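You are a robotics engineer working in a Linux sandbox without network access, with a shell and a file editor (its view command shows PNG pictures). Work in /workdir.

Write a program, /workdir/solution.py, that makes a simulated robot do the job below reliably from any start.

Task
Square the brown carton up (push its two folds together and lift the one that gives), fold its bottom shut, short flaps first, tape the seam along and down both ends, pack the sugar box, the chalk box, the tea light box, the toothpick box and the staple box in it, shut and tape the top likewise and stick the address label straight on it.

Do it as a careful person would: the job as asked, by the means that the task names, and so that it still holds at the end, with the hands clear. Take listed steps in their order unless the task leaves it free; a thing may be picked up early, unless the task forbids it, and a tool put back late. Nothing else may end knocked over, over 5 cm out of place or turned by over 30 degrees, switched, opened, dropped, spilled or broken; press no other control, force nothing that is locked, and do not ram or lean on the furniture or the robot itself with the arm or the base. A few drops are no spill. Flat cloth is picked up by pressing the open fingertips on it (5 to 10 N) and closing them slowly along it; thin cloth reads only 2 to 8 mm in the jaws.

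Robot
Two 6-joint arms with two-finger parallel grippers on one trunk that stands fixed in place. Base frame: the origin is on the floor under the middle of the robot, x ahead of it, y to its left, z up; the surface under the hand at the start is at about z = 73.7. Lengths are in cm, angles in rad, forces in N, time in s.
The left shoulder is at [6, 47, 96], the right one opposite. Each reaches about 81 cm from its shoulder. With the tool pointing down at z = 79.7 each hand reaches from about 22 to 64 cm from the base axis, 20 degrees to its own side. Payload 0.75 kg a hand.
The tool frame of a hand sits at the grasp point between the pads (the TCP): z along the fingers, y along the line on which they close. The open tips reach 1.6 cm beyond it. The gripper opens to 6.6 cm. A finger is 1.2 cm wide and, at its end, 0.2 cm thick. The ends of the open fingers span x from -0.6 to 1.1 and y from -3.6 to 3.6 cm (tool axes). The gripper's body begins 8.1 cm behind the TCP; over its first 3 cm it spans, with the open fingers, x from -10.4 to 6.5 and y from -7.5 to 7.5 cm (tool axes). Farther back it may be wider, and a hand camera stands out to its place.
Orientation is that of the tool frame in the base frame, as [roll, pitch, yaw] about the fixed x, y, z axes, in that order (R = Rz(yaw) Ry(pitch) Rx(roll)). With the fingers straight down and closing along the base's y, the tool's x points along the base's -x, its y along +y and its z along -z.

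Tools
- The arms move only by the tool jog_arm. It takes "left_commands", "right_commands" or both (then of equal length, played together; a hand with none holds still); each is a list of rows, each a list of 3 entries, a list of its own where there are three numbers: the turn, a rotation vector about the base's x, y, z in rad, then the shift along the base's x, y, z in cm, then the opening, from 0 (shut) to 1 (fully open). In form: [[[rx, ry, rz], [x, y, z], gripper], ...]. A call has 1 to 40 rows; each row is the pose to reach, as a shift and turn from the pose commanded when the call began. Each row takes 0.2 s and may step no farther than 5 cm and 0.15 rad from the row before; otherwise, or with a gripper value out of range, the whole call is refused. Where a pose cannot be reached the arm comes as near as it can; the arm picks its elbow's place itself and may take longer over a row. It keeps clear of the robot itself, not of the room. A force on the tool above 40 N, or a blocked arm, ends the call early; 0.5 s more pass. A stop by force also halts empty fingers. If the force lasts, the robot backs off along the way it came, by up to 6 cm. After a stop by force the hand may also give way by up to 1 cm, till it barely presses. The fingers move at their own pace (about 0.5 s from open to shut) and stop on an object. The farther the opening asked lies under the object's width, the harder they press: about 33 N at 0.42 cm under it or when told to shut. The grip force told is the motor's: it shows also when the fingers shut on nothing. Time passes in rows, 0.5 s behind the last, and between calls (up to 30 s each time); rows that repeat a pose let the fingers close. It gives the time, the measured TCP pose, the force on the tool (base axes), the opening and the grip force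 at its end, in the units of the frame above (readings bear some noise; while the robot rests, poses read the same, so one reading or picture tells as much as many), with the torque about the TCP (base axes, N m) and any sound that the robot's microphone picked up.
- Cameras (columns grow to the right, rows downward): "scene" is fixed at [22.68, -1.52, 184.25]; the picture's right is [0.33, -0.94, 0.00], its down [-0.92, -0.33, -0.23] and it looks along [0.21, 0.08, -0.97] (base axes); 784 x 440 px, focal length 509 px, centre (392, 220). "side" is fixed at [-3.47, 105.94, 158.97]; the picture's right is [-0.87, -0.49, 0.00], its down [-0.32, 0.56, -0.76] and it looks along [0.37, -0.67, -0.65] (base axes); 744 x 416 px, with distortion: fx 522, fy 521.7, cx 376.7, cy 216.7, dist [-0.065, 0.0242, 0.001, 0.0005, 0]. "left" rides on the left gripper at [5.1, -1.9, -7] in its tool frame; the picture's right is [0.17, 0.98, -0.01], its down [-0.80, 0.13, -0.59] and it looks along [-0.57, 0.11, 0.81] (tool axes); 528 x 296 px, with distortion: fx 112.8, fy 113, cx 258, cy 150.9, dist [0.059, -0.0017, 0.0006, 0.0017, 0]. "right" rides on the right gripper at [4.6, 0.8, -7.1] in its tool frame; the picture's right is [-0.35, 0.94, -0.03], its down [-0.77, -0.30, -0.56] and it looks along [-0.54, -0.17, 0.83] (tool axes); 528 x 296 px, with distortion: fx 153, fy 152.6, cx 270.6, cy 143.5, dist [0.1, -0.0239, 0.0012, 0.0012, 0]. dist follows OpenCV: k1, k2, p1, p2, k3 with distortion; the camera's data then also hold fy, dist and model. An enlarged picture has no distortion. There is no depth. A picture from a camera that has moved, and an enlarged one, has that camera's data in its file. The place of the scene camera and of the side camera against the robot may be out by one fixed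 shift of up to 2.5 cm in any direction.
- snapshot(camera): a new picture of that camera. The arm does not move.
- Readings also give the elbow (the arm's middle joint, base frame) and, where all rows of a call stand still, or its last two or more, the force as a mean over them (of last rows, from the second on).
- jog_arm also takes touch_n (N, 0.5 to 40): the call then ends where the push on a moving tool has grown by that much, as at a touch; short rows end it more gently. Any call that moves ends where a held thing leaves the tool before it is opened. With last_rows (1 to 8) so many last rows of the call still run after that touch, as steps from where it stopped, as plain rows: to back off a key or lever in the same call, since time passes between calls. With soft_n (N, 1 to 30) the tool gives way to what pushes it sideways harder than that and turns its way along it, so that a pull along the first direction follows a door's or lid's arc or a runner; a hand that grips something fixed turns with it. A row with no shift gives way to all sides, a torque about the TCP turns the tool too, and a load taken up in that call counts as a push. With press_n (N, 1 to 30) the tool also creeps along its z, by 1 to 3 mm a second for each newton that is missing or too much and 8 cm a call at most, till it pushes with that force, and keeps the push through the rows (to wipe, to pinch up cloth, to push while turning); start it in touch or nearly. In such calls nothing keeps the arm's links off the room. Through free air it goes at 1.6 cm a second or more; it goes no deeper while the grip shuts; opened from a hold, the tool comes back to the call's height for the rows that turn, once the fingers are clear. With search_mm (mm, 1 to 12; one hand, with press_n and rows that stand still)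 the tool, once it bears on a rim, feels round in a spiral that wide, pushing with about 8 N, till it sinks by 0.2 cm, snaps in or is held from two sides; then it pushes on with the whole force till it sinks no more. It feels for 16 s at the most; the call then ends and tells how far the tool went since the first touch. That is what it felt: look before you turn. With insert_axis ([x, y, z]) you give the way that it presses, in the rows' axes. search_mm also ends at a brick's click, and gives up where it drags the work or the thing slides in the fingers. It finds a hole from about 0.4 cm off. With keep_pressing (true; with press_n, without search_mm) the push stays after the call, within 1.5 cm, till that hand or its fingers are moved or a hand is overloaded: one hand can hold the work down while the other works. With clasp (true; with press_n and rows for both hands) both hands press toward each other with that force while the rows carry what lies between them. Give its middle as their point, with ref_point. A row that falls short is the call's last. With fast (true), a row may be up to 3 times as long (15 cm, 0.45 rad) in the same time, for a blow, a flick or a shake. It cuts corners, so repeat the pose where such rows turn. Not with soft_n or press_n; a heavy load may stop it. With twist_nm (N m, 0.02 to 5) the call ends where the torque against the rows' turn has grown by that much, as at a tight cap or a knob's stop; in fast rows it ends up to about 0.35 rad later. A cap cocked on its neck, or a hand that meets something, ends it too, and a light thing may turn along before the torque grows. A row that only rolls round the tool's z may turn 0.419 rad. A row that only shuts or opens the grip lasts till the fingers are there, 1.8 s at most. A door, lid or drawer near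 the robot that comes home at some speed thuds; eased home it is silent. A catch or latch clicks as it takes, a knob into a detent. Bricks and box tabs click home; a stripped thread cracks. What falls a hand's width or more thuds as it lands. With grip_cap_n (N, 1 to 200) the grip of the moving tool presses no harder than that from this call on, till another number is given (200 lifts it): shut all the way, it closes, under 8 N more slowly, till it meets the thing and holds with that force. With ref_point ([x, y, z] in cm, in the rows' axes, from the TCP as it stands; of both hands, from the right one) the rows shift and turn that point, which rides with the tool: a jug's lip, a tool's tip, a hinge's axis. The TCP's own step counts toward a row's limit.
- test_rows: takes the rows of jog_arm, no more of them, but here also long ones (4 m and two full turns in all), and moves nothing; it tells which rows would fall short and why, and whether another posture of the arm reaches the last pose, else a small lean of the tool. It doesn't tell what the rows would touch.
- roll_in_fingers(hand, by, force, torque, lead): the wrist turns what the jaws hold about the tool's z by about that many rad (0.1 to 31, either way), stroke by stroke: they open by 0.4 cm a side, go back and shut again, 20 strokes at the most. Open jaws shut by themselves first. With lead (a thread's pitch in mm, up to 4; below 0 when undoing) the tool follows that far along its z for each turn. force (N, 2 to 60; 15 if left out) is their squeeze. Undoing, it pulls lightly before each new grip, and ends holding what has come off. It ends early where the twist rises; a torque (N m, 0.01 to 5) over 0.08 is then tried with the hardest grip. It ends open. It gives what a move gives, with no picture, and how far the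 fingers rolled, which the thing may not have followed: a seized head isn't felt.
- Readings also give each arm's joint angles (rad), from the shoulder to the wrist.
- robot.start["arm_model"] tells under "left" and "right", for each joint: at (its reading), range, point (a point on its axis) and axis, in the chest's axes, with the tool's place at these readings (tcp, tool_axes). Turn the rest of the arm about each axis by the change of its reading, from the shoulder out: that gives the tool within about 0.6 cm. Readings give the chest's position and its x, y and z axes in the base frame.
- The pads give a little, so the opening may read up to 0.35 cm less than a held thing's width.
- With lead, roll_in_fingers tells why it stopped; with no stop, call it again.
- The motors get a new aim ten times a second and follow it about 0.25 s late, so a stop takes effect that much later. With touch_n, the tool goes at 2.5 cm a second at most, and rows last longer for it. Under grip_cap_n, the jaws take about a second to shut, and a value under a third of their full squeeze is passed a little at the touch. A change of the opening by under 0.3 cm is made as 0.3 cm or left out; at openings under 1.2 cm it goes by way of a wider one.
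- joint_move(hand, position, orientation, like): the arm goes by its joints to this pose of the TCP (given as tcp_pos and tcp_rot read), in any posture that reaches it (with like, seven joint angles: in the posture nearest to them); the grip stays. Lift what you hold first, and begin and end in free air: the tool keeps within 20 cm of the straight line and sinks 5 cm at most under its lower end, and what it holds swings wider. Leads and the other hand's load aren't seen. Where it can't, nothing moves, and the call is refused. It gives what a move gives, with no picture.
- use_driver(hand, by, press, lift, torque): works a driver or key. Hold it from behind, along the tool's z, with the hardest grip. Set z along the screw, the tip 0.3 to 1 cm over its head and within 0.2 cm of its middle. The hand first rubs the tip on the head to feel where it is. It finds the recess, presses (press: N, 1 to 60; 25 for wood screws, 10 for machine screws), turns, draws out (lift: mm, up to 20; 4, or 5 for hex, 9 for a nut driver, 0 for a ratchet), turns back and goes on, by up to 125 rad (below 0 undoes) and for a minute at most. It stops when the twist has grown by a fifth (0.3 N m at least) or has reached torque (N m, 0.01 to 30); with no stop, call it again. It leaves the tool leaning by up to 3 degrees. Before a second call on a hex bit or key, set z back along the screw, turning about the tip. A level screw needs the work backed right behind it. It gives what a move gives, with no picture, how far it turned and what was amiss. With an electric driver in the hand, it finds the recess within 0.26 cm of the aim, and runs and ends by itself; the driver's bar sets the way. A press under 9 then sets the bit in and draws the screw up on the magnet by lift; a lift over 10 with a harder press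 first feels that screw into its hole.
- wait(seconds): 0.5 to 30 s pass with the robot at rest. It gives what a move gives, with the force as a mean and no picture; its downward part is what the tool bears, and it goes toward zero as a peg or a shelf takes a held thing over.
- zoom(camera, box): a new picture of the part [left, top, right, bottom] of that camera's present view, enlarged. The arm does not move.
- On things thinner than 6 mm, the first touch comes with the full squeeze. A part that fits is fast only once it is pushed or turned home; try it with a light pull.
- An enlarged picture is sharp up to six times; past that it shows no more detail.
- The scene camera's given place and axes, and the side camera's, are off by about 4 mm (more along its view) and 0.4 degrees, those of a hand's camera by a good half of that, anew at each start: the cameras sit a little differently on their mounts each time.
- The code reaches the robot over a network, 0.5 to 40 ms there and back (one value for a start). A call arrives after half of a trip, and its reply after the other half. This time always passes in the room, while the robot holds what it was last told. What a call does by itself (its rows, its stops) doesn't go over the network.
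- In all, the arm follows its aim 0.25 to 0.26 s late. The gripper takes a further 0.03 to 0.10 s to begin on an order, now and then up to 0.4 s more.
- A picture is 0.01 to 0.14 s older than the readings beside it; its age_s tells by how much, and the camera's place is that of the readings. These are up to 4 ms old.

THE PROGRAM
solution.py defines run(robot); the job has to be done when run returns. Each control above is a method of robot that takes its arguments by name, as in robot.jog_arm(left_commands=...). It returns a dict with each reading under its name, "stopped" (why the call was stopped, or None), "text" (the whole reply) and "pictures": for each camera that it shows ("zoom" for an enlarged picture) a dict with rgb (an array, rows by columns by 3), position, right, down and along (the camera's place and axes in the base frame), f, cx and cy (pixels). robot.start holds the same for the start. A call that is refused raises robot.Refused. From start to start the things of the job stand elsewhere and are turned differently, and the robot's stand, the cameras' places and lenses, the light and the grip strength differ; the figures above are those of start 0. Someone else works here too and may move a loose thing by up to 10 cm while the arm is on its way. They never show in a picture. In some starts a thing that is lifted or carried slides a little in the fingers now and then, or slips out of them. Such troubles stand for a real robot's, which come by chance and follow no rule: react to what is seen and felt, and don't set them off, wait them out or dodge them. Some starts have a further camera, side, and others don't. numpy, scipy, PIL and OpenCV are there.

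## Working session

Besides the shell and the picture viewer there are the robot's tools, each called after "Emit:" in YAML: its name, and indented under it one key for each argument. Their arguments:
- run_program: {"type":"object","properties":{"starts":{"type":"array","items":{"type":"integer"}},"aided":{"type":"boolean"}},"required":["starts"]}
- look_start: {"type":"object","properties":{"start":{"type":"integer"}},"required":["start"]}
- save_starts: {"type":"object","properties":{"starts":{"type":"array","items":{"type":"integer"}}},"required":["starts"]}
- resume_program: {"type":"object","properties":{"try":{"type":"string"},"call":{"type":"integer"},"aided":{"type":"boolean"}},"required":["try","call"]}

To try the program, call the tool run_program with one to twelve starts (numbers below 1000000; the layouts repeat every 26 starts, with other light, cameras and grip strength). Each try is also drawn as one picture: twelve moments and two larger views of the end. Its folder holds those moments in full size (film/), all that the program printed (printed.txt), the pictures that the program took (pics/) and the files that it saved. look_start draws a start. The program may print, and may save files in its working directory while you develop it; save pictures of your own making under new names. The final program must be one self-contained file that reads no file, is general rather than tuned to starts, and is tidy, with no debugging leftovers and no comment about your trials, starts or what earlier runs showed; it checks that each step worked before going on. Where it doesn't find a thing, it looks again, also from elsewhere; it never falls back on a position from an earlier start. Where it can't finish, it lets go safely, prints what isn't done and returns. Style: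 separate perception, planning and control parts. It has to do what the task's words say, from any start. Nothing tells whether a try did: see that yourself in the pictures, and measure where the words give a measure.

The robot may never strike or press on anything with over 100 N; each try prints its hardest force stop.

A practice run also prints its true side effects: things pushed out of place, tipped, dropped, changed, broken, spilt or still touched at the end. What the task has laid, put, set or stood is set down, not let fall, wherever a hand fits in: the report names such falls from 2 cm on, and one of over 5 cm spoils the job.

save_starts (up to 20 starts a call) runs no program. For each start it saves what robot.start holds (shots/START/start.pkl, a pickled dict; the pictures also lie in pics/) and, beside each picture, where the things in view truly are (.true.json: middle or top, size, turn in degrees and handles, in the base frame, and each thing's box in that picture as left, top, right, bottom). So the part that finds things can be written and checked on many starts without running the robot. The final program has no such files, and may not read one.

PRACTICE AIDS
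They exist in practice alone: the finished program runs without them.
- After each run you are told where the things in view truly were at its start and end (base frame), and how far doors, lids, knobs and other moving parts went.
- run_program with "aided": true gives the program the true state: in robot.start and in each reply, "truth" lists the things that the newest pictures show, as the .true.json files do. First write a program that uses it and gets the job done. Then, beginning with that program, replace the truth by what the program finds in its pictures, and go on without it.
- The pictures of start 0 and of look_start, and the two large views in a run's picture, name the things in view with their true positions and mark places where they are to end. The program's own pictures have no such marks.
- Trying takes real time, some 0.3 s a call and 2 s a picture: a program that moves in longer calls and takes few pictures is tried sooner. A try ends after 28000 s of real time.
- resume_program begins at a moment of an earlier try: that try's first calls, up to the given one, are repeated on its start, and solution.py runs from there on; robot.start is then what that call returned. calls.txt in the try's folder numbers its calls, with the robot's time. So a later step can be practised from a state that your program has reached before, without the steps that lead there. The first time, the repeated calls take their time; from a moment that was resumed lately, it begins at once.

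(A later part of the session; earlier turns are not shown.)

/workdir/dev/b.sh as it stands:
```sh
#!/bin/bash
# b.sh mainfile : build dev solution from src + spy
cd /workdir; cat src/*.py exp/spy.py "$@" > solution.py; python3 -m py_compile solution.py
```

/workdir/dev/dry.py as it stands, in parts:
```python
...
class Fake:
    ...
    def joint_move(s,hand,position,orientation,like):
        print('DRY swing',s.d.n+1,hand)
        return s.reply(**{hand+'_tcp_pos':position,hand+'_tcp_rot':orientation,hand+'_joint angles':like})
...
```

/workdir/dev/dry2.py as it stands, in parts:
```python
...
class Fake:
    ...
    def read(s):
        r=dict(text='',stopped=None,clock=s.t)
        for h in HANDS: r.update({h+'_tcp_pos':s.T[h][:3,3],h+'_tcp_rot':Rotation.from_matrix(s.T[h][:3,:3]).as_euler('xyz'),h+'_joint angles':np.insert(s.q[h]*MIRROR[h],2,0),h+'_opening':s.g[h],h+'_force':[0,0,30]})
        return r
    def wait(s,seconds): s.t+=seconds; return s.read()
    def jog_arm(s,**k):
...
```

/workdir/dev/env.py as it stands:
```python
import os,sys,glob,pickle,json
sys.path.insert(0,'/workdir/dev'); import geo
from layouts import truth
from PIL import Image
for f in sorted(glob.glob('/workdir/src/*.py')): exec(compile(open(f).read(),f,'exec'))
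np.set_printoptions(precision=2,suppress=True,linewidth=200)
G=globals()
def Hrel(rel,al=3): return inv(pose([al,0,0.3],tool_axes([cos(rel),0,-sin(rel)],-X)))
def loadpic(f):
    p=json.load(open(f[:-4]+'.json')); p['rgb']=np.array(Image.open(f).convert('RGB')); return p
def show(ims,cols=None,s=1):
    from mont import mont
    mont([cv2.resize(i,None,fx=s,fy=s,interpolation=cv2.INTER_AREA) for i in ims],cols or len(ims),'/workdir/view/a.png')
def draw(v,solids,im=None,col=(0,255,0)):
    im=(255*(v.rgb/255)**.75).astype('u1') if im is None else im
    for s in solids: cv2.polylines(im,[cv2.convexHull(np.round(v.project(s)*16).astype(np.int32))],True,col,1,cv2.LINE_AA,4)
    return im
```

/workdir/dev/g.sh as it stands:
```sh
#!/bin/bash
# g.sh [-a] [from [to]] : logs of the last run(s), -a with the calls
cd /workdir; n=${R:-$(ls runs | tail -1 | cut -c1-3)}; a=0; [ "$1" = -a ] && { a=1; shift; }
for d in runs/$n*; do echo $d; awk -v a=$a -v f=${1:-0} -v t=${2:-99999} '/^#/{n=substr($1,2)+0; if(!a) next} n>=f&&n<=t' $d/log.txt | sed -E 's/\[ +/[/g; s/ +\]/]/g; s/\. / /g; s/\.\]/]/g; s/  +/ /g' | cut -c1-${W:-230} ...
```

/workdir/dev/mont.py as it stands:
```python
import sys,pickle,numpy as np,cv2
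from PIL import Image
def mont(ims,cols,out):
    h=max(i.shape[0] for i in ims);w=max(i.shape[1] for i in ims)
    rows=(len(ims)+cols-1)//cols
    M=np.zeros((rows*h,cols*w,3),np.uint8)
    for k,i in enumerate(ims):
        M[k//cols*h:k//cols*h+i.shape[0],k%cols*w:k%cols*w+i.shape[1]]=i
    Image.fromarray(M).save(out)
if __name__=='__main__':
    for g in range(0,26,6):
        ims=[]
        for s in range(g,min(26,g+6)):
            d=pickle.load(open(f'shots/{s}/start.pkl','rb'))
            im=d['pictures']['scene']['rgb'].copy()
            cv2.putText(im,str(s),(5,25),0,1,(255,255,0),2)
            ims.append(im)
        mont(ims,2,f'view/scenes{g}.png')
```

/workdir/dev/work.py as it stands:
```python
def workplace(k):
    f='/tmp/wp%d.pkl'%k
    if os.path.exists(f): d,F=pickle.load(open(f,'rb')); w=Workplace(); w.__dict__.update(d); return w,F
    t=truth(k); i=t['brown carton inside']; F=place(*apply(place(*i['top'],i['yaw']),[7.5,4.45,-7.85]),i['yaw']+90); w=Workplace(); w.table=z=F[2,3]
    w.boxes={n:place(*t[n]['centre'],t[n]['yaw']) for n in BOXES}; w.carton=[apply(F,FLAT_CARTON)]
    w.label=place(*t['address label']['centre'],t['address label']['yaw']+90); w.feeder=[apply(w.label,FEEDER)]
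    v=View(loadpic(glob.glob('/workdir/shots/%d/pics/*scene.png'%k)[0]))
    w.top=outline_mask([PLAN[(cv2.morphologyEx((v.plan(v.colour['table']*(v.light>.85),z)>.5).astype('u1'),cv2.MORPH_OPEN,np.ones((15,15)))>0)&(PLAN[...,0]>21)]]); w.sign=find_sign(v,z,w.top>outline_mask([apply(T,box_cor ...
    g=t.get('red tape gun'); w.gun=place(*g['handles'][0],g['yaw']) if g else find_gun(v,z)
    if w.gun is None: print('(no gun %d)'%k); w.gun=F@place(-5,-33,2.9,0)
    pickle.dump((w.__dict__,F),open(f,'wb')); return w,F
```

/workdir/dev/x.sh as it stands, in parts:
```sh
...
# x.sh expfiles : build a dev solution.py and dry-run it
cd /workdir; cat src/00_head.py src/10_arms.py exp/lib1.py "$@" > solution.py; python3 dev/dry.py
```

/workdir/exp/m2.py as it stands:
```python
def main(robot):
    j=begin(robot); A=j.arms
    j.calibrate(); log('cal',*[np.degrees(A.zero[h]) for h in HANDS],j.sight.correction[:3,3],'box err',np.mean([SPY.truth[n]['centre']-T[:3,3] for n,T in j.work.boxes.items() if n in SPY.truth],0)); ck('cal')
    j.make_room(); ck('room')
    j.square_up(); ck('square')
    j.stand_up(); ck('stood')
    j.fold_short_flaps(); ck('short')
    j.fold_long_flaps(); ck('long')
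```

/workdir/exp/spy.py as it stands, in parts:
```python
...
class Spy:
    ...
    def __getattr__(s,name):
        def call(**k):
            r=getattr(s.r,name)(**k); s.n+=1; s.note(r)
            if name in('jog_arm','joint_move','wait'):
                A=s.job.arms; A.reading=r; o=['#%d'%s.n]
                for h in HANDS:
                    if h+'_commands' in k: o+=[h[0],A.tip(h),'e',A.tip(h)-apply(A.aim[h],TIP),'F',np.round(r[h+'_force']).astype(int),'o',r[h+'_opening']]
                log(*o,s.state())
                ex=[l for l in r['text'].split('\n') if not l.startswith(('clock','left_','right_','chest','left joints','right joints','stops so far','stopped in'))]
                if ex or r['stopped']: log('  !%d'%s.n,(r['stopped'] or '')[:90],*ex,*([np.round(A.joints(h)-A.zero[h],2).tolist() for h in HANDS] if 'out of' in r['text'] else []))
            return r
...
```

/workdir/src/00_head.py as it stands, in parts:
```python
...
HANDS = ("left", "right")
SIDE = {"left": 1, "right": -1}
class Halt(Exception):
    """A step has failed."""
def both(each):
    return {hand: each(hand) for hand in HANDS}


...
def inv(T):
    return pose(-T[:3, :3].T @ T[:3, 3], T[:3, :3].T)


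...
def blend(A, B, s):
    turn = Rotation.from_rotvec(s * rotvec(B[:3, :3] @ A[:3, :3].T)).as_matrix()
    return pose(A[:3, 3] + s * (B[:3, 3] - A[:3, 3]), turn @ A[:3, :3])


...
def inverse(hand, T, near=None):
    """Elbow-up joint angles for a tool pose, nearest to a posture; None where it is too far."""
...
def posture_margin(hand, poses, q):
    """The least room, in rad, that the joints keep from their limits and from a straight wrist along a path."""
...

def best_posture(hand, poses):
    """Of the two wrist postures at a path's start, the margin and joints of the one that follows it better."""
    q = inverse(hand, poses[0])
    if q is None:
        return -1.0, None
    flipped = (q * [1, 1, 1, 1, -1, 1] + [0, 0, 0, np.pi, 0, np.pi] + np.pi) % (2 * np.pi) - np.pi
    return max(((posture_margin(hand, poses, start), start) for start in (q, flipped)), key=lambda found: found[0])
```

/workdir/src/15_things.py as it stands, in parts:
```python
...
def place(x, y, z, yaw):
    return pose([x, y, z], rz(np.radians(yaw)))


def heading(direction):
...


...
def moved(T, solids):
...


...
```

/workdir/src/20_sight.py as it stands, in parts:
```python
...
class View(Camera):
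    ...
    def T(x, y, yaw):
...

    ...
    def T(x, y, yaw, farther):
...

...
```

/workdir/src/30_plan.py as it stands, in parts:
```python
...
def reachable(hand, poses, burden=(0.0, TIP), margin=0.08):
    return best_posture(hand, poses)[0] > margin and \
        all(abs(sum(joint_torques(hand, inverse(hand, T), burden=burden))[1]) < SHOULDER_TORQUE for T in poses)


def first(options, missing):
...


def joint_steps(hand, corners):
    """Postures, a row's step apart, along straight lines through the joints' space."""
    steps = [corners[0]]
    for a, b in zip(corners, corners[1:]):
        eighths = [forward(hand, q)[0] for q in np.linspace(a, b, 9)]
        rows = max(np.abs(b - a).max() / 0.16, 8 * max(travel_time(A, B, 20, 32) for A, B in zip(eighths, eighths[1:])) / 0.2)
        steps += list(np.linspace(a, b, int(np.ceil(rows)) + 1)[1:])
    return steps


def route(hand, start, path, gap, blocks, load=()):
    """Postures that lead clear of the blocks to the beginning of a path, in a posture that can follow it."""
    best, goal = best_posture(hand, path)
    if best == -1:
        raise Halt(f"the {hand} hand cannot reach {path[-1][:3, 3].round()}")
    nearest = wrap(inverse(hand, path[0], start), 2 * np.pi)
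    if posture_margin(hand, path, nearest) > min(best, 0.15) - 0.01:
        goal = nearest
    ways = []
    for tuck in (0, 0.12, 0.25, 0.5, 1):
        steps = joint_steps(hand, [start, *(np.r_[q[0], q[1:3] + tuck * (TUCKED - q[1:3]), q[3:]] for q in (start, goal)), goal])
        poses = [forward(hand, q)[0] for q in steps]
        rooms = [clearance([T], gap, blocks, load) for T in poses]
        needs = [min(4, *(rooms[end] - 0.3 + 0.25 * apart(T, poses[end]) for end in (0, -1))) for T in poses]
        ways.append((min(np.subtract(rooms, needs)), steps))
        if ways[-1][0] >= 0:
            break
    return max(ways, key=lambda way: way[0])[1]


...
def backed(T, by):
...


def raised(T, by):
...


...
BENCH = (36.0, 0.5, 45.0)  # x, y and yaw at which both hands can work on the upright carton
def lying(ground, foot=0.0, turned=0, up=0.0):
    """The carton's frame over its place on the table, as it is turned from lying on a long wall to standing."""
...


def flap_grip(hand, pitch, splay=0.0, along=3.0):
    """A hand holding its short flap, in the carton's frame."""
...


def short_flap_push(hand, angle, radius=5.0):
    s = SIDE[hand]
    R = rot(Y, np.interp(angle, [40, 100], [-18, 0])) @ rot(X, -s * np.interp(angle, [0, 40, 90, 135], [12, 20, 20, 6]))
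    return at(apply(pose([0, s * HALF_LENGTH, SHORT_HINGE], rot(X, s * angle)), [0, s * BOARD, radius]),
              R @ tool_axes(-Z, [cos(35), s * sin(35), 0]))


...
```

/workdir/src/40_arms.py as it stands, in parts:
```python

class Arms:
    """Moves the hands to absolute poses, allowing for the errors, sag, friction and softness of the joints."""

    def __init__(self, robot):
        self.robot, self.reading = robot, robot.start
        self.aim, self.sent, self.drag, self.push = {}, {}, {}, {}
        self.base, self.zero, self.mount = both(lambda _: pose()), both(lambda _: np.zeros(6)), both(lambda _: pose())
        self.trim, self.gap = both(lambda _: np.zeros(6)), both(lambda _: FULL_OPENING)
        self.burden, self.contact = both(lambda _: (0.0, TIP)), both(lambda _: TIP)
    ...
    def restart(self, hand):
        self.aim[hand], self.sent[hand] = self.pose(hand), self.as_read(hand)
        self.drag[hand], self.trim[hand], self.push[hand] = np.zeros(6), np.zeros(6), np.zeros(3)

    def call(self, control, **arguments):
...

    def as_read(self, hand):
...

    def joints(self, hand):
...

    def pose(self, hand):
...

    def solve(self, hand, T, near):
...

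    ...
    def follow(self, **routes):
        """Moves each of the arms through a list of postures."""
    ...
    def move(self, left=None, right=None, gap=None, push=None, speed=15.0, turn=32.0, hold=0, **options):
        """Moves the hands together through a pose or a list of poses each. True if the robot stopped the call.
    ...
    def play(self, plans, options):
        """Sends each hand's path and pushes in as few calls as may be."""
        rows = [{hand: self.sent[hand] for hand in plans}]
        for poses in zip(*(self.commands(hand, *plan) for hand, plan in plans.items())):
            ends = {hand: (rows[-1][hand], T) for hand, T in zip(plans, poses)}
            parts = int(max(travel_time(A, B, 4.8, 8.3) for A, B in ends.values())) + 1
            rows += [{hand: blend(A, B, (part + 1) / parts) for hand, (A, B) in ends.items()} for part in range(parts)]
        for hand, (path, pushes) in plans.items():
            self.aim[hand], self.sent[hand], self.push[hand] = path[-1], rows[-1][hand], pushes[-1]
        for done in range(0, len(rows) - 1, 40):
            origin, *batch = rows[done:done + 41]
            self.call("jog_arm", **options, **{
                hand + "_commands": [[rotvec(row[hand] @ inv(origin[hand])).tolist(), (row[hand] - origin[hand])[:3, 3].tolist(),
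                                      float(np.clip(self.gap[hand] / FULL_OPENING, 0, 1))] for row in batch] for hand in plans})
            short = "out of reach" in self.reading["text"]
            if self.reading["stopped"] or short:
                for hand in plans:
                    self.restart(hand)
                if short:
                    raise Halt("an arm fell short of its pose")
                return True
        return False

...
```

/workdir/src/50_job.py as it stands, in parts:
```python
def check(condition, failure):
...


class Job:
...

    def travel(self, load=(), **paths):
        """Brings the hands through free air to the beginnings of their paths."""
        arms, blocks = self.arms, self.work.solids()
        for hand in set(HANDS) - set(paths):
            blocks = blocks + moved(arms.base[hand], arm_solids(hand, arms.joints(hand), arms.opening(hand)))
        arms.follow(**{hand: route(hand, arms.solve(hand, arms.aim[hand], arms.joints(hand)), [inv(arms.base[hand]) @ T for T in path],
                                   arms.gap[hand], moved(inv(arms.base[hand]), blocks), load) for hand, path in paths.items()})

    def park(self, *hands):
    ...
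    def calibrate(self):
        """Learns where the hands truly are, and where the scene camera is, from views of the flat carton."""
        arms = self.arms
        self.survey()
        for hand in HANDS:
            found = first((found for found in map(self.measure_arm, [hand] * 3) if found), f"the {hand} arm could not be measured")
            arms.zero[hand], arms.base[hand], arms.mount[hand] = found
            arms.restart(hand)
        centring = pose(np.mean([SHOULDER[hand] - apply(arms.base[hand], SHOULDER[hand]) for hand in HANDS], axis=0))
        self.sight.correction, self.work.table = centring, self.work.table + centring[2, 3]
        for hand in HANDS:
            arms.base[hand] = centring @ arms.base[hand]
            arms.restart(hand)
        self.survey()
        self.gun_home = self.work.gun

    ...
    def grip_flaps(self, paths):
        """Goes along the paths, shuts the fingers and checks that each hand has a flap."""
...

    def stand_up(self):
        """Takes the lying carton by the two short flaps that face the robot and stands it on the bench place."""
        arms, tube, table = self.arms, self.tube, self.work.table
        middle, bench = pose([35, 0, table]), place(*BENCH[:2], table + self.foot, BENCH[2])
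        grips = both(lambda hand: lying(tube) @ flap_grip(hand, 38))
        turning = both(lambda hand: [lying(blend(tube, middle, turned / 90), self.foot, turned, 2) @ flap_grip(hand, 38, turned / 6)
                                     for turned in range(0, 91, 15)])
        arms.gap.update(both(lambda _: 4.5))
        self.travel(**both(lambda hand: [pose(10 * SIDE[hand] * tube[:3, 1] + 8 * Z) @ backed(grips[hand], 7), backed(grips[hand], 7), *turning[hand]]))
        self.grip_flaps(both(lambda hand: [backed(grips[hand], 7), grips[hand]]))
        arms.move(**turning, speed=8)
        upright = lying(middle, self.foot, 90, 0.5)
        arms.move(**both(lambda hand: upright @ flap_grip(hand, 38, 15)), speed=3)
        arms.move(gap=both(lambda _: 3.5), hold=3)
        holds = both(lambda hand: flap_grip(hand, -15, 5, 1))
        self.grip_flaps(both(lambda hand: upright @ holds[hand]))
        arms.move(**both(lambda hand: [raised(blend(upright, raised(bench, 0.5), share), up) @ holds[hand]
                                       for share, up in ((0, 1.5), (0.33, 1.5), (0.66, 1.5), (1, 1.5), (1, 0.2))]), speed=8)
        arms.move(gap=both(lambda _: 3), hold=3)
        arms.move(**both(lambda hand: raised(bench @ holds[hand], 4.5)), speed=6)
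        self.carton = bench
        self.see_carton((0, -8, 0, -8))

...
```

```bash
cd /workdir && python3 - <<'E'
s=open('src/40_arms.py').read()
s=s.replace('''        self.aim[hand], self.sent[hand] = self.pose(hand), self.as_read(hand)
''','''        """Commands the pose that the hand has, so that rows count from a known pose again."""
        self.sent[hand] = T = raised(self.as_read(hand), 0.5)
        try:
            self.call("joint_move", hand=hand, position=T[:3, 3].tolist(), like=list(self.reading[hand + "_joint angles"]),
                      orientation=Rotation.from_matrix(T[:3, :3]).as_euler("xyz").tolist())
        except self.robot.Refused:
            self.sent[hand] = self.as_read(hand)
        self.aim[hand] = self.pose(hand)
''')
s=s.replace('''                    raise Halt("an arm fell short of its pose")''','''                    raise FellShort("an arm fell short of its pose")''').replace('class Arms:','''class FellShort(Halt):
    """An arm could not take a commanded pose."""


class Arms:''')
open('src/40_arms.py','w').write(s)
s=open('src/50_job.py').read()
s=s.replace('''= found
            arms.restart(hand)''','''= found
            arms.aim[hand] = arms.pose(hand)''').replace('''            arms.base[hand] = centring @ arms.base[hand]
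            arms.restart(hand)''','''            arms.base[hand], arms.aim[hand] = centring @ arms.base[hand], centring @ arms.aim[hand]''')
s=s.replace('''        arms.follow(**{hand: route(hand, arms.solve(hand, arms.aim[hand], arms.joints(hand)), [inv(arms.base[hand]) @ T for T in path],
                                   arms.gap[hand], moved(inv(arms.base[hand]), blocks), load) for hand, path in paths.items()})
''','''        routes = {hand: route(hand, arms.solve(hand, arms.aim[hand], arms.joints(hand)), [inv(arms.base[hand]) @ T for T in path],
                              arms.gap[hand], moved(inv(arms.base[hand]), blocks), load) for hand, path in paths.items()}
        try:
            arms.follow(**routes)
        except FellShort:
            check(tries > 1, "an arm could not get to its place")
            self.travel(load, tries - 1, **paths)
''').replace("def travel(self, load=(), **paths)","def travel(self, load=(), tries=3, **paths)")
s=s.replace("[pose(10 * SIDE[hand] * tube[:3, 1] + 8 * Z) @ backed(grips[hand], 7), backed(grips[hand], 7), *turning[hand]]","[*approach[hand], *turning[hand]]").replace("self.grip_flaps(both(lambda hand: [backed(grips[hand], 7), grips[hand]]))","self.grip_flaps(approach)")
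a=s.index("        grips = both(lambda hand: lying(tube)"); b=s.index("        arms.gap.update(both(lambda _: 4.5))")
s=s[:a]+'''        pitch = both(lambda hand: turning_pitch(hand, tube))
        approach = both(lambda hand: to_lying_flap(hand, tube, pitch[hand]))
        turning = both(lambda hand: [lying(blend(tube, middle, turned / 90), self.foot, turned, 2) @ flap_grip(hand, pitch[hand], turned / 6)
                                     for turned in range(0, 91, 15)])
'''+s[b:]
s=s.replace("upright @ flap_grip(hand, 38, 15)","upright @ flap_grip(hand, pitch[hand], 15)")
open('src/50_job.py','w').write(s)
s=open('src/30_plan.py').read()
s=s.replace('''    steps = [corners[0]]
    for a, b in zip(corners, corners[1:]):
''','''    steps, legs = [corners[0]], []
    for a, b in zip(corners, corners[1:]):
        if a[4] * b[4] < 0:  # the other joints rest while the wrist passes through straight
            straight, bend = a + (b - a) * a[4] / (a[4] - b[4]), 0.15 * np.sign(a[4]) * np.eye(6)[4]
            legs += [(a, straight + bend), (straight + bend, straight - bend)]
            a = straight - bend
        legs.append((a, b))
    for a, b in legs:
''')
a=s.index('    best, goal = best_posture(hand, path)'); b=s.index('    ways = []')
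s=s[:a]+'''    if best_posture(hand, path)[0] == -1:
        raise Halt(f"the {hand} hand cannot reach {path[-1][:3, 3].round()}")
    goal = max(postures(hand, path[0]), key=lambda q: min(posture_margin(hand, path, q), 0.15) + 0.01 * (q[4] * start[4] > 0))
'''+s[b:]
s=s.replace('''def short_flap_push(''','''def to_lying_flap(hand, tube, pitch):
    grip = lying(tube) @ flap_grip(hand, pitch)
    return [raised(backed(grip, 6), 3), backed(grip, 6), grip]


def turning_pitch(hand, tube):
    """How the hand has to hold its flap to reach it before and after the carton's turn."""
    return first((pitch for pitch in (38, 34, 30, 26, 22) if reachable(hand, to_lying_flap(hand, tube, pitch), margin=0.03)),
                 f"the {hand} hand cannot reach the carton")


def short_flap_push(''')
open('src/30_plan.py','w').write(s)
s=open('src/00_head.py').read()
s=s[:s.index('def best_posture')]+'''def postures(hand, T):
    """The joint angles that give a tool pose, with the wrist bent either way."""
    q = inverse(hand, T)
    return [] if q is None else [q, (q * [1, 1, 1, 1, -1, 1] + [0, 0, 0, np.pi, 0, np.pi] + np.pi) % (2 * np.pi) - np.pi]


def best_margin(hand, poses):
    return max((posture_margin(hand, poses, q) for q in postures(hand, poses[0])), default=-1.0)
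'''
open('src/00_head.py','w').write(s)
E
sed -i 's/best_posture(hand, path)\[0\]/best_margin(hand, path)/; s/best_posture(hand, poses)\[0\]/best_margin(hand, poses)/' src/30_plan.py
cat > /tmp/u.py <<'E'
exec(open('/workdir/dev/env.py').read())
exec(open('/workdir/dev/work.py').read())
for k in range(26):
    w,F=workplace(k); t=F@pose(8.5*Y); o=[]
    for h in HANDS:
        for p in (38,30,22):
            P=to_lying_flap(h,t,p)+[lying(blend(t,pose([35,0,w.table]),a/90),12.65,a,2)@flap_grip(h,p,a/6) for a in range(0,91,15)]; o.append(round(float(best_margin(h,P)),2))
    if min(o[0],o[3])<0.1: print(k,t[:2,3].round(),round(heading(t[:3,0])),o)
E
python3 /tmp/u.py
```

```text
18 [46. 16.] -14 [0.21, 0.12, 0.0, -1.0, -1.0, -1.0]
```

```bash
cd /workdir && python3 - <<'E'
s=open('src/30_plan.py').read()
a=s.index('def to_lying_flap'); b=s.index('def short_flap_push(')
s=s[:a]+'''def upending(tube, foot):
    """The hands' paths to the short flaps of the lying carton and on to where it stands upright, and its frame there."""
    middle = pose([35, 0, tube[2, 3]])
    for splay in (0, 8, 15, 22):
        grips = both(lambda hand: lying(tube) @ flap_grip(hand, 38, splay))
        approach = both(lambda hand: [raised(backed(grips[hand], 6), 3), backed(grips[hand], 6), grips[hand]])
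        if all(reachable(hand, approach[hand], margin=0.05) for hand in HANDS):
            steps = [(lying(blend(tube, middle, share), foot, 90 * share, 2), splay + (15 - splay) * share) for share in np.linspace(0, 1, 7)]
            steps.append((lying(middle, foot, 90, 0.5), 15))
            return approach, both(lambda hand: [T @ flap_grip(hand, 38, out) for T, out in steps]), steps[-1][0]
    raise Halt("the lying carton is out of reach")


'''+s[b:]
open('src/30_plan.py','w').write(s)
s=open('src/50_job.py').read()
a=s.index("        arms, tube, table = self.arms, self.tube"); b=s.index("        arms.move(gap=both(lambda _: 3.5), hold=3)")
s=s[:a]+'''        arms, bench = self.arms, place(*BENCH[:2], self.work.table + self.foot, BENCH[2])
        approach, turning, upright = upending(self.tube, self.foot)
        arms.gap.update(both(lambda _: 6.0))
        self.travel(**both(lambda hand: approach[hand] + turning[hand]))
        self.grip_flaps(approach)
        arms.move(**turning, speed=7)
'''+s[b:]
open('src/50_job.py','w').write(s)
s=open('dev/dry2.py').read()
s=s.replace("    def wait(","    def joint_move(s,hand,position,orientation,like): s.T[hand]=pose(position,Rotation.from_euler('xyz',orientation).as_matrix()); return s.read()\n    def wait(")
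open('dev/dry2.py','w').write(s)
E
python3 dev/dry2.py 'j.calibrate();j.square_up();j.stand_up();j.fold_short_flaps();j.fold_long_flaps()' 18 3 && dev/b.sh exp/m2.py
```

```text
18 96 calls 298s stand_up/l/jump=1 stand_up/l/j3=-0.67 grip_flaps/l/j3=-0.02 fold_short_flaps/l/j3=-0.03
3 85 calls 284s
```

```bash
cd /workdir && python3 - <<'E'
s=open('src/30_plan.py').read()
a=s.index('def upending'); b=s.index('def short_flap_push(')
s=s[:a]+'''def upending(hand, tube, middle, foot):
    """A hand's path to its short flap of the lying carton, and on till the carton stands over the middle place."""
    for splay in (0, 8, 15, 22):
        turning = [lying(blend(tube, middle, share), foot, 90 * share, 2) @ flap_grip(hand, 38, splay + (15 - splay) * share)
                   for share in np.linspace(0, 1, 7)]
        grip = raised(turning[0], -2)
        approach = [raised(backed(grip, 6), 3), backed(grip, 6), grip]
        if reachable(hand, approach + turning, margin=0.05):
            return approach, turning + [raised(turning[-1], -1.5)]
    raise Halt(f"the lying carton is out of the {hand} hand's reach")


'''+s[b:]
open('src/30_plan.py','w').write(s)
s=open('src/50_job.py').read()
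s=s.replace('''        approach, turning, upright = upending(self.tube, self.foot)
''','''        middle, approach, turning = pose([35, 0, self.work.table]), {}, {}
        upright = lying(middle, self.foot, 90, 0.5)
        for hand in HANDS:
            approach[hand], turning[hand] = upending(hand, self.tube, middle, self.foot)
''')
open('src/50_job.py','w').write(s)
E
python3 dev/dry2.py 'j.square_up();j.stand_up()' 18 && dev/b.sh exp/m2.py
```

```text
18 46 calls 113s
```

Emit:
run_program:
  starts: [18,3]
  aided: true

```text
start 18: the program ran to its end; ended at 1 s after 2 calls; force stops 0; side effects: none; picture: runs/077_start18/film.png
truly, at the start (base frame, cm): brown carton middle [46.1, 15.1, 74.1], turned -104.0 degrees; sugar box middle [58.1, 31.8, 75.7], turned 43.0 degrees; brown carton inside top [41.8, 16.2, 81.8], turned -104.0 degrees; chalk box middle [65.6, 15.1, 75.0], turned 61.0 degrees; tea light box middle [50.9, 48.5, 75.6], turned -110.0 degrees; toothpick box middle [45.1, 36.9, 75.6], turned 15.0 degrees; staple box middle [64.5, 41.4, 75.2], turned -37.0 degrees; address label middle [41.4, -36.5, 81.4], turned -104.0 degrees; brown carton back bottom flap middle [33.9, 2.7, 75.0], turned to 0.0 degrees (shut 90.0, open 0.0); brown carton back wall middle [42.5, 0.5, 75.0], turned to 178.0 degrees (shut 90.0, open 0.0); red tape gun middle [38.6, -18.1, 76.8], turned 13.0 degrees; brown carton front bottom flap middle [37.5, 17.2, 74.1], turned to 0.0 degrees (shut 90.0, open 0.0); brown carton back top flap middle [51.1, -1.6, 75.0], turned to 0.0 degrees (shut 90.0, open 0.0); brown carton left bottom flap middle [38.6, 20.1, 74.7], turned to 0.0 degrees (shut 90.0, open 0.0); brown carton left wall middle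 [46.9, 18.0, 74.7], turned to 2.0 degrees (shut 90.0, open 0.0); brown carton front top flap middle [54.8, 12.9, 74.1], turned to 0.0 degrees (shut 90.0, open 0.0)
truly, at the end (base frame, cm): brown carton middle [46.1, 15.1, 74.1], turned -104.0 degrees; sugar box middle [58.1, 31.8, 75.7], turned 43.0 degrees; brown carton inside top [41.8, 16.2, 81.8], turned -104.0 degrees; chalk box middle [65.6, 15.1, 75.0], turned 61.0 degrees; tea light box middle [50.9, 48.5, 75.6], turned -110.0 degrees; toothpick box middle [45.1, 36.9, 75.6], turned 15.0 degrees; staple box middle [64.5, 41.4, 75.2], turned -37.0 degrees; address label middle [41.4, -36.5, 81.4], turned -104.0 degrees; brown carton back bottom flap middle [33.9, 2.7, 75.0], turned to 0.0 degrees (shut 90.0, open 0.0); brown carton back wall middle [42.5, 0.5, 75.0], turned to 178.0 degrees (shut 90.0, open 0.0); red tape gun middle [38.6, -18.1, 76.8], turned 13.0 degrees; brown carton front bottom flap middle [37.5, 17.2, 74.1], turned to 0.0 degrees (shut 90.0, open 0.0); brown carton back top flap middle [51.1, -1.6, 75.0], turned to 0.0 degrees (shut 90.0, open 0.0); brown carton left bottom flap middle [38.6, 20.1, 74.7], turned to 0.0 degrees (shut 90.0, open 0.0); brown carton left wall middle [46.9, 18.0, 74.7], turned to 2.0 degrees (shut 90.0, open 0.0); brown carton front top flap middle [54.8, 12.9, 74.1], turned to 0.0 degrees (shut 90.0, open 0.0)
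truly, parts that move: brown carton back bottom flap turns from 90 (shut) to 0 (open) degrees: 0 at the start, 0 to 0 on the way, 0 at the end; brown carton back wall turns from 90 (shut) to 0 (open) degrees: 178 at the start, 178 to 178 on the way, 178 at the end; brown carton front bottom flap turns from 90 (shut) to 0 (open) degrees: 0 at the start, 0 to 0 on the way, 0 at the end; brown carton back top flap turns from 90 (shut) to 0 (open) degrees: 0 at the start, 0 to 0 on the way, 0 at the end; brown carton left bottom flap turns from 90 (shut) to 0 (open) degrees: 0 at the start, 0 to 0 on the way, 0 at the end; brown carton left wall turns from 90 (shut) to 0 (open) degrees: 2 at the start, 2 to 2 on the way, 2 at the end; brown carton front top flap turns from 90 (shut) to 0 (open) degrees: 0 at the start, 0 to 0 on the way, 0 at the end

start 3: the program ran to its end; ended at 1 s after 2 calls; force stops 0; side effects: none; picture: runs/077_start3/film.png
truly, at the start (base frame, cm): brown carton middle [39.0, 9.3, 74.0], turned -56.0 degrees; sugar box middle [34.4, 45.6, 75.7], turned -15.0 degrees; brown carton inside top [35.3, 6.8, 81.7], turned -56.0 degrees; chalk box middle [34.4, 27.1, 75.0], turned -79.0 degrees; tea light box middle [50.9, 36.8, 75.6], turned -113.0 degrees; toothpick box middle [47.9, 48.5, 75.6], turned -28.0 degrees; staple box middle [62.4, 36.9, 75.2], turned -117.0 degrees; address label middle [58.9, -36.9, 81.4], turned -78.0 degrees; brown carton front bottom flap middle [31.6, 4.4, 74.0], turned to 0.0 degrees (shut 90.0, open 0.0); brown carton back bottom flap middle [40.0, -8.1, 75.0], turned to 0.0 degrees (shut 90.0, open 0.0); brown carton left bottom flap middle [30.3, 7.1, 74.7], turned to 0.0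 degrees (shut 90.0, open 0.0); brown carton back wall middle [47.4, -3.1, 75.0], turned to 178.0 degrees (shut 90.0, open 0.0); brown carton left wall middle [37.3, 11.8, 74.7], turned to 2.0 degrees (shut 90.0, open 0.0); brown carton front top flap middle [46.4, 14.3, 74.0], turned to 0.0 degrees (shut 90.0, open 0.0); brown carton back top flap middle [54.7, 1.9, 75.0], turned to 0.0 degrees (shut 90.0, open 0.0); brown carton left top flap middle [44.3, 16.6, 74.7], turned to 0.0 degrees (shut 90.0, open 0.0)
truly, at the end (base frame, cm): brown carton middle [39.0, 9.3, 74.0], turned -56.0 degrees; sugar box middle [34.4, 45.6, 75.7], turned -15.0 degrees; brown carton inside top [35.3, 6.8, 81.7], turned -56.0 degrees; chalk box middle [34.4, 27.1, 75.0], turned -79.0 degrees; tea light box middle [50.9, 36.8, 75.6], turned -113.0 degrees; toothpick box middle [47.9, 48.5, 75.6], turned -28.0 degrees; staple box middle [62.4, 36.9, 75.2], turned -117.0 degrees; address label middle [58.9, -36.9, 81.4], turned -78.0 degrees; brown carton back bottom flap middle [40.0, -8.1, 75.0], turned to 0.0 degrees (shut 90.0, open 0.0); brown carton front bottom flap middle [31.6, 4.4, 74.0], turned to 0.0 degrees (shut 90.0, open 0.0); brown carton left bottom flap middle [30.3, 7.1, 74.7], turned to 0.0 degrees (shut 90.0, open 0.0); brown carton back wall middle [47.4, -3.1, 75.0], turned to 178.0 degrees (shut 90.0, open 0.0); brown carton left wall middle [37.3, 11.8, 74.7], turned to 2.0 degrees (shut 90.0, open 0.0); brown carton back top flap middle [54.7, 1.9, 75.0], turned to 0.0 degrees (shut 90.0, open 0.0); brown carton front top flap middle [46.4, 14.3, 74.0], turned to 0.0 degrees (shut 90.0, open 0.0); brown carton left top flap middle [44.3, 16.6, 74.7],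 turned to 0.0 degrees (shut 90.0, open 0.0)
truly, parts that move: brown carton front bottom flap turns from 90 (shut) to 0 (open) degrees: 0 at the start, 0 to 0 on the way, 0 at the end; brown carton back bottom flap turns from 90 (shut) to 0 (open) degrees: 0 at the start, 0 to 0 on the way, 0 at the end; brown carton left bottom flap turns from 90 (shut) to 0 (open) degrees: 0 at the start, 0 to 0 on the way, 0 at the end; brown carton back wall turns from 90 (shut) to 0 (open) degrees: 178 at the start, 178 to 178 on the way, 178 at the end; brown carton left wall turns from 90 (shut) to 0 (open) degrees: 2 at the start, 2 to 2 on the way, 2 at the end; brown carton front top flap turns from 90 (shut) to 0 (open) degrees: 0 at the start, 0 to 0 on the way, 0 at the end; brown carton back top flap turns from 90 (shut) to 0 (open) degrees: 0 at the start, 0 to 0 on the way, 0 at the end; brown carton left top flap turns from 90 (shut) to 0 (open) degrees: 0 at the start, 0 to 0 on the way, 0 at the end
```

```bash
cd /workdir && dev/g.sh
```

```text
runs/077_start18
FAIL [('begin', 1415), ('__init__', 1053), ('__init__', 908), ('restart', 914), ('call', 922), ('call', 1371)] AttributeError: 'NoneType' object has no attribute 'arms'
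runs/077_start3
FAIL [('begin', 1415), ('__init__', 1053), ('__init__', 908), ('restart', 914), ('call', 922), ('call', 1371)] AttributeError: 'NoneType' object has no attribute 'arms'
```

```bash
cd /workdir && sed -i "/robot.zoom(camera='scene',box=\[0,0,40,24\])/d; s/if name in('jog_arm','joint_move','wait'):/if name in('jog_arm','joint_move','wait') and s.job:/" exp/spy.py && dev/b.sh exp/m2.py
```

```text
(no output)
```

Emit:
run_program:
  starts: [18]
  aided: true

```text
start 18: the program ran to its end; ended at 246 s after 124 calls; force stops 0; side effects: branch carton back bottom is still touched; picture: runs/078_start18/film.png
truly, at the start (base frame, cm): brown carton middle [46.1, 15.1, 74.1], turned -104.0 degrees; sugar box middle [58.1, 31.8, 75.7], turned 43.0 degrees; brown carton inside top [41.8, 16.2, 81.8], turned -104.0 degrees; chalk box middle [65.6, 15.1, 75.0], turned 61.0 degrees; tea light box middle [50.9, 48.5, 75.6], turned -110.0 degrees; toothpick box middle [45.1, 36.9, 75.6], turned 15.0 degrees; staple box middle [64.5, 41.4, 75.2], turned -37.0 degrees; address label middle [41.4, -36.5, 81.4], turned -104.0 degrees; brown carton back bottom flap middle [33.9, 2.7, 75.0], turned to 0.0 degrees (shut 90.0, open 0.0); brown carton back wall middle [42.5, 0.5, 75.0], turned to 178.0 degrees (shut 90.0, open 0.0); red tape gun middle [38.6, -18.1, 76.8], turned 13.0 degrees; brown carton front bottom flap middle [37.5, 17.2, 74.1], turned to 0.0 degrees (shut 90.0, open 0.0); brown carton back top flap middle [51.1, -1.6, 75.0], turned to 0.0 degrees (shut 90.0, open 0.0); brown carton left bottom flap middle [38.6, 20.1, 74.7], turned to 0.0 degrees (shut 90.0, open 0.0); brown carton left wall middle [46.9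, 18.0, 74.7], turned to 2.0 degrees (shut 90.0, open 0.0); brown carton front top flap middle [54.8, 12.9, 74.1], turned to 0.0 degrees (shut 90.0, open 0.0)
truly, at the end (base frame, cm): brown carton middle [42.3, -10.1, 79.2], turned -133.0 degrees; sugar box middle [57.5, 57.0, 75.7], turned -19.0 degrees; brown carton inside top [36.9, -5.1, 84.1], turned -133.0 degrees; chalk box middle [65.6, 15.1, 75.0], turned 61.0 degrees; tea light box middle [50.9, 48.5, 75.6], turned -110.0 degrees; toothpick box middle [41.3, 36.9, 75.6], turned 74.0 degrees; staple box middle [64.5, 41.4, 75.2], turned -37.0 degrees; address label middle [41.4, -36.5, 81.4], turned -104.0 degrees; brown carton right bottom flap middle [31.2, -7.2, 80.5], turned to -1.2 degrees (shut 90.0, open 0.0); brown carton back bottom flap middle [40.1, 6.3, 85.0], turned to 2.4 degrees (shut 90.0, open 0.0); brown carton front bottom flap middle [36.4, -4.7, 75.5], turned to 4.2 degrees (shut 90.0, open 0.0); brown carton right wall middle [36.9, -12.4, 84.2], turned to 135.0 degrees (shut 90.0, open 0.0); brown carton left bottom flap middle [45.8, 8.4, 80.3], turned to 0.1 degrees (shut 90.0, open 0.0); brown carton back wall middle [46.0, 0.9, 89.0], turned to 45.0 degrees (shut 90.0, open 0.0); brown carton left wall middle [51.4, 3.2, 84.0], turned to 135.0 degrees (shut 90.0, open 0.0); brown carton right top flap middle [42.5, -17.5, 87.9], turned to 0.5 degrees (shut 90.0, open 0.0)
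truly, parts that move: brown carton back bottom flap turns from 90 (shut) to 0 (open) degrees: 0 at the start, -4.8 to 2.6 on the way, 2.4 at the end; brown carton back wall turns from 90 (shut) to 0 (open) degrees: 178 at the start, 45 to 178 on the way, 45 at the end; brown carton front bottom flap turns from 90 (shut) to 0 (open) degrees: 0 at the start, 0 to 5.6 on the way, 4.2 at the end; brown carton back top flap turns from 90 (shut) to 0 (open) degrees: 0 at the start, 0 to 0 on the way, 0 at the end; brown carton left bottom flap turns from 90 (shut) to 0 (open) degrees: 0 at the start, -0.1 to 0.3 on the way, 0.1 at the end; brown carton left wall turns from 90 (shut) to 0 (open) degrees: 2 at the start, 2 to 135 on the way, 135 at the end; brown carton front top flap turns from 90 (shut) to 0 (open) degrees: 0 at the start, 0 to 0.3 on the way, 0.3 at the end; brown carton right bottom flap turns from 90 (shut) to 0 (open) degrees: -0 at the start, -5.2 to -0 on the way, -1.2 at the end
```

```bash
cd /workdir && dev/g.sh; dev/v.py c=4 s=0.42 'v*carton'
```

```text
runs/078_start18
cal [-0 0.6 0.3 1.5 -0.4 0] [1 -0.2 0.2 -3.7 1.4 2.5] [-0 0.9 -0.1] box err [0.1 -0 -0]
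CK cal 69 t=128
CK room 99 t=185
 fit#119 [2.3 -10.7] -9 [0] err 6.9 0.7 -1 | bb-5 lw80 rb-5
 fit#121 [2.3 -10.8] -9 [1] err 6.8 0.6 -1 | bb-5 lw80 rb-5
CK square 121 t=233
FAIL [('stand_up', 1288), ('grip_flaps', 1277), ('check', 1046)] <run_path>.Halt: a flap was missed
/workdir/runs/078_start18 2
```

```bash
cd /workdir && dev/g.sh -a 99 124 | cut -c1-200; ls runs/078_start18/film; dev/v.py c=2 s=0.6 'v*carton' 'film/*1[01]*'
```

```text
runs/078_start18
#100 l [48.5 25.9 81] e [-0.2 -0.1 0.1] F [-4 0 1] o 0.0 r [36.7 -6.3 82] e [-0.1 0.2 0.2] F [-2 -3 2] o 6.6 | lw2 C[46.1 15.1 74.1] -104 0
#102 l [48.4 26 74.5] e [-0.3 0 -0] F [-2 1 2] o 0.0 r [36.6 -6.4 75.4] e [-0.2 0.1 0] F [1 1 3] o 6.6 | lw2 C[46.1 15.1 74.1] -104 0
#103 l [48.4 26.1 74.2] e [-0.3 0 0] F [-4 0 3] o 0.0 r [36.6 -6.4 75.1] e [-0.2 0.1 0.1] F [0 1 2] o 6.6 | lw2 C[46.1 15.1 74.1] -104 0
#104 l [48.4 26.1 73.9] e [-0.3 0 0.1] F [-3 0 2] o 0.0 r [36.5 -6.5 74.9] e [-0.3 0 0.3] F [-1 -2 6] o 6.6 | lw2 C[46.1 15.1 74.1] -104 0
#105 l [48.5 26 73.8] e [-0.2 -0 0.3] F [-8 4 10] o 0.0 r [36.6 -6.5 74.8] e [-0.2 -0 0.5] F [-5 -4 16] o 6.6 | lw2 C[46.1 15.1 74.1] -104 0
#106 l [48.5 26 73.9] e [-0.2 -0 0.3] F [-5 2 4] o 0.0 r [36.4 -6.6 75.2] e [-0.4 -0.1 -0.1] F [2 2 -4] o 6.6 | lw2 C[46.1 15.1 74.1] -104 0
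#107 r [36.5 -6.6 75.5] e [-0.3 -0.1 -0.1] F [3 5 -4] o 6.6 | lw2 C[46.1 15.1 74.1] -104 0
#108 r [36.5 -6.7 75.6] e [-0.3 -0.2 -0.1] F [1 2 -4] o 6.6 | lw2 C[46.1 15.1 74.1] -104 0
#109 r [33.1 -4.3 75.6] e [-0 -0.3 -0.2] F [0 -1 -1] o 6.6 | lw2 C[46.2 15.1 74.1] -104 0
#110 l [48.2 25.2 73.8] e [-0.4 -0.8 0.1] F [8 3 0] o 0.0 r [33.2 -4.3 75.7] e [-0.1 -0 0] F [3 3 -3] o 6.6 | lw2 C[46 14.9 74.1] -106 0
#111 l [48 24.9 73.9] e [-0.5 -1.1 0.2] F [8 12 1] o 0.0 r [33.1 -4.5 76.4] e [-0.2 -0.3 -0.3] F [-5 -10 -5] o 6.6 | lw4 C[45.8 14.6 74.1] -106 0
#112 l [48 25.1 73.8] e [-0.6 -0.9 0.1] F [10 14 -2] o 0.0 r [33.8 -3.3 81.2] e [0.2 -0 0.4] F [-7 -14 1] o 6.6 | lw24 C[45.9 14.8 74.1] -105 0
#113 l [48.2 25.6 74.7] e [-0.3 -0.4 -0.1] F [5 2 -6] o 0.0 r [33.6 -3 82] e [-0.1 -0.2 -0.2] F [2 4 -2] o 6.6 | lw20 C[45.9 15.3 74.9] -106 3
#114 l [48.5 25 81.4] e [0.3 0.3 0.2] F [2 3 -3] o 0.0 r [33.9 -1.9 85.5] e [-0 -0.2 -0.3] F [3 2 -3] o 6.6 | lw48 C[46.2 15.2 78.1] -109 18
#115 l [45.5 11.6 94.4] e [0.7 0.7 0.4] F [3 2 -2] o 0.0 r [35.1 3 91.7] e [-0.1 -0.2 -0.4] F [-5 -6 2] o 6.6 | bb-4 lw135 C[45.6 7.7 84.2] -127 73
#116 l [48.7 25.4 79.5] e [0.3 0.1 0.4] F [6 0 -4] o 0.0 r [36.6 8.5 91.3] e [0.1 0 0.2] F [-4 -6 0] o 6.6 | bb-4 lw87 C[46.5 11.8 74.9] -114 3
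#117 l [49.9 31.2 79.1] e [0.1 0.1 -0] F [-6 0 2] o 0.0 r [35.2 2.5 90.9] e [0.1 -0.2 -0.2] F [5 6 -2] o 6.6 | bb-4 lw84 C[45.1 6.8 74.6] -113 2
#118 l [49.7 31.2 88.9] e [-0.1 0.1 -0.3] F [-1 0 -2] o 0.0 r [35.4 2.4 100.9] e [0.3 -0.3 -0.2] F [1 1 -4] o 6.6 | bb-5 lw80 C[45.4 6 83.5] -114 8
 fit#119 [2.3 -10.7] -9 [0] err 6.9 0.7 -1 | bb-5 lw80 rb-5
 fit#121 [2.3 -10.8] -9 [1] err 6.8 0.6 -1 | bb-5 lw80 rb-5
CK square 121 t=233
#122 l [36.8 20.2 91.5] e [-0.2 -0.2 0] F [0 0 2] o 6.0 r [28.6 1.1 92.6] e [-0 0.4 1.1] F [-1 -4 5] o 6.0 | fb6 lw92 rb-4 C[41.8 -1.1 81.4] -119 31
#123 l [41.2 18.7 84.9] e [-0.2 0.1 0.1] F [-3 3 2] o 6.0 r [33 -0.6 85.9] e [-0.1 0.5 1.1] F [-3 4 12] o 5.9 | bb3 fb4 lw135 C[39.9 -9.6 78.5] -126 23
#124 l [41.2 18.7 84.8] e [-0.1 0.1 -0] F [-2 3 1] o 0.0 r [33 -0.9 85.3] e [-0.1 0.3 0.4] F [-2 -4 6] o 0.0 | bb2 fb4 lw135 C[42.3 -10.1 79.2] -133 26
FAIL [('stand_up', 1288), ('grip_flaps', 1277), ('check', 1046)] <run_path>.Halt: a flap was missed
00_0s.png
01_20s.png
02_43s.png
03_60s.png
04_84s.png
05_99s.png
06_122s.png
07_138s.png
08_166s.png
09_186s.png
10_223s.png
11_246s.png
/workdir/runs/078_start18 4
```

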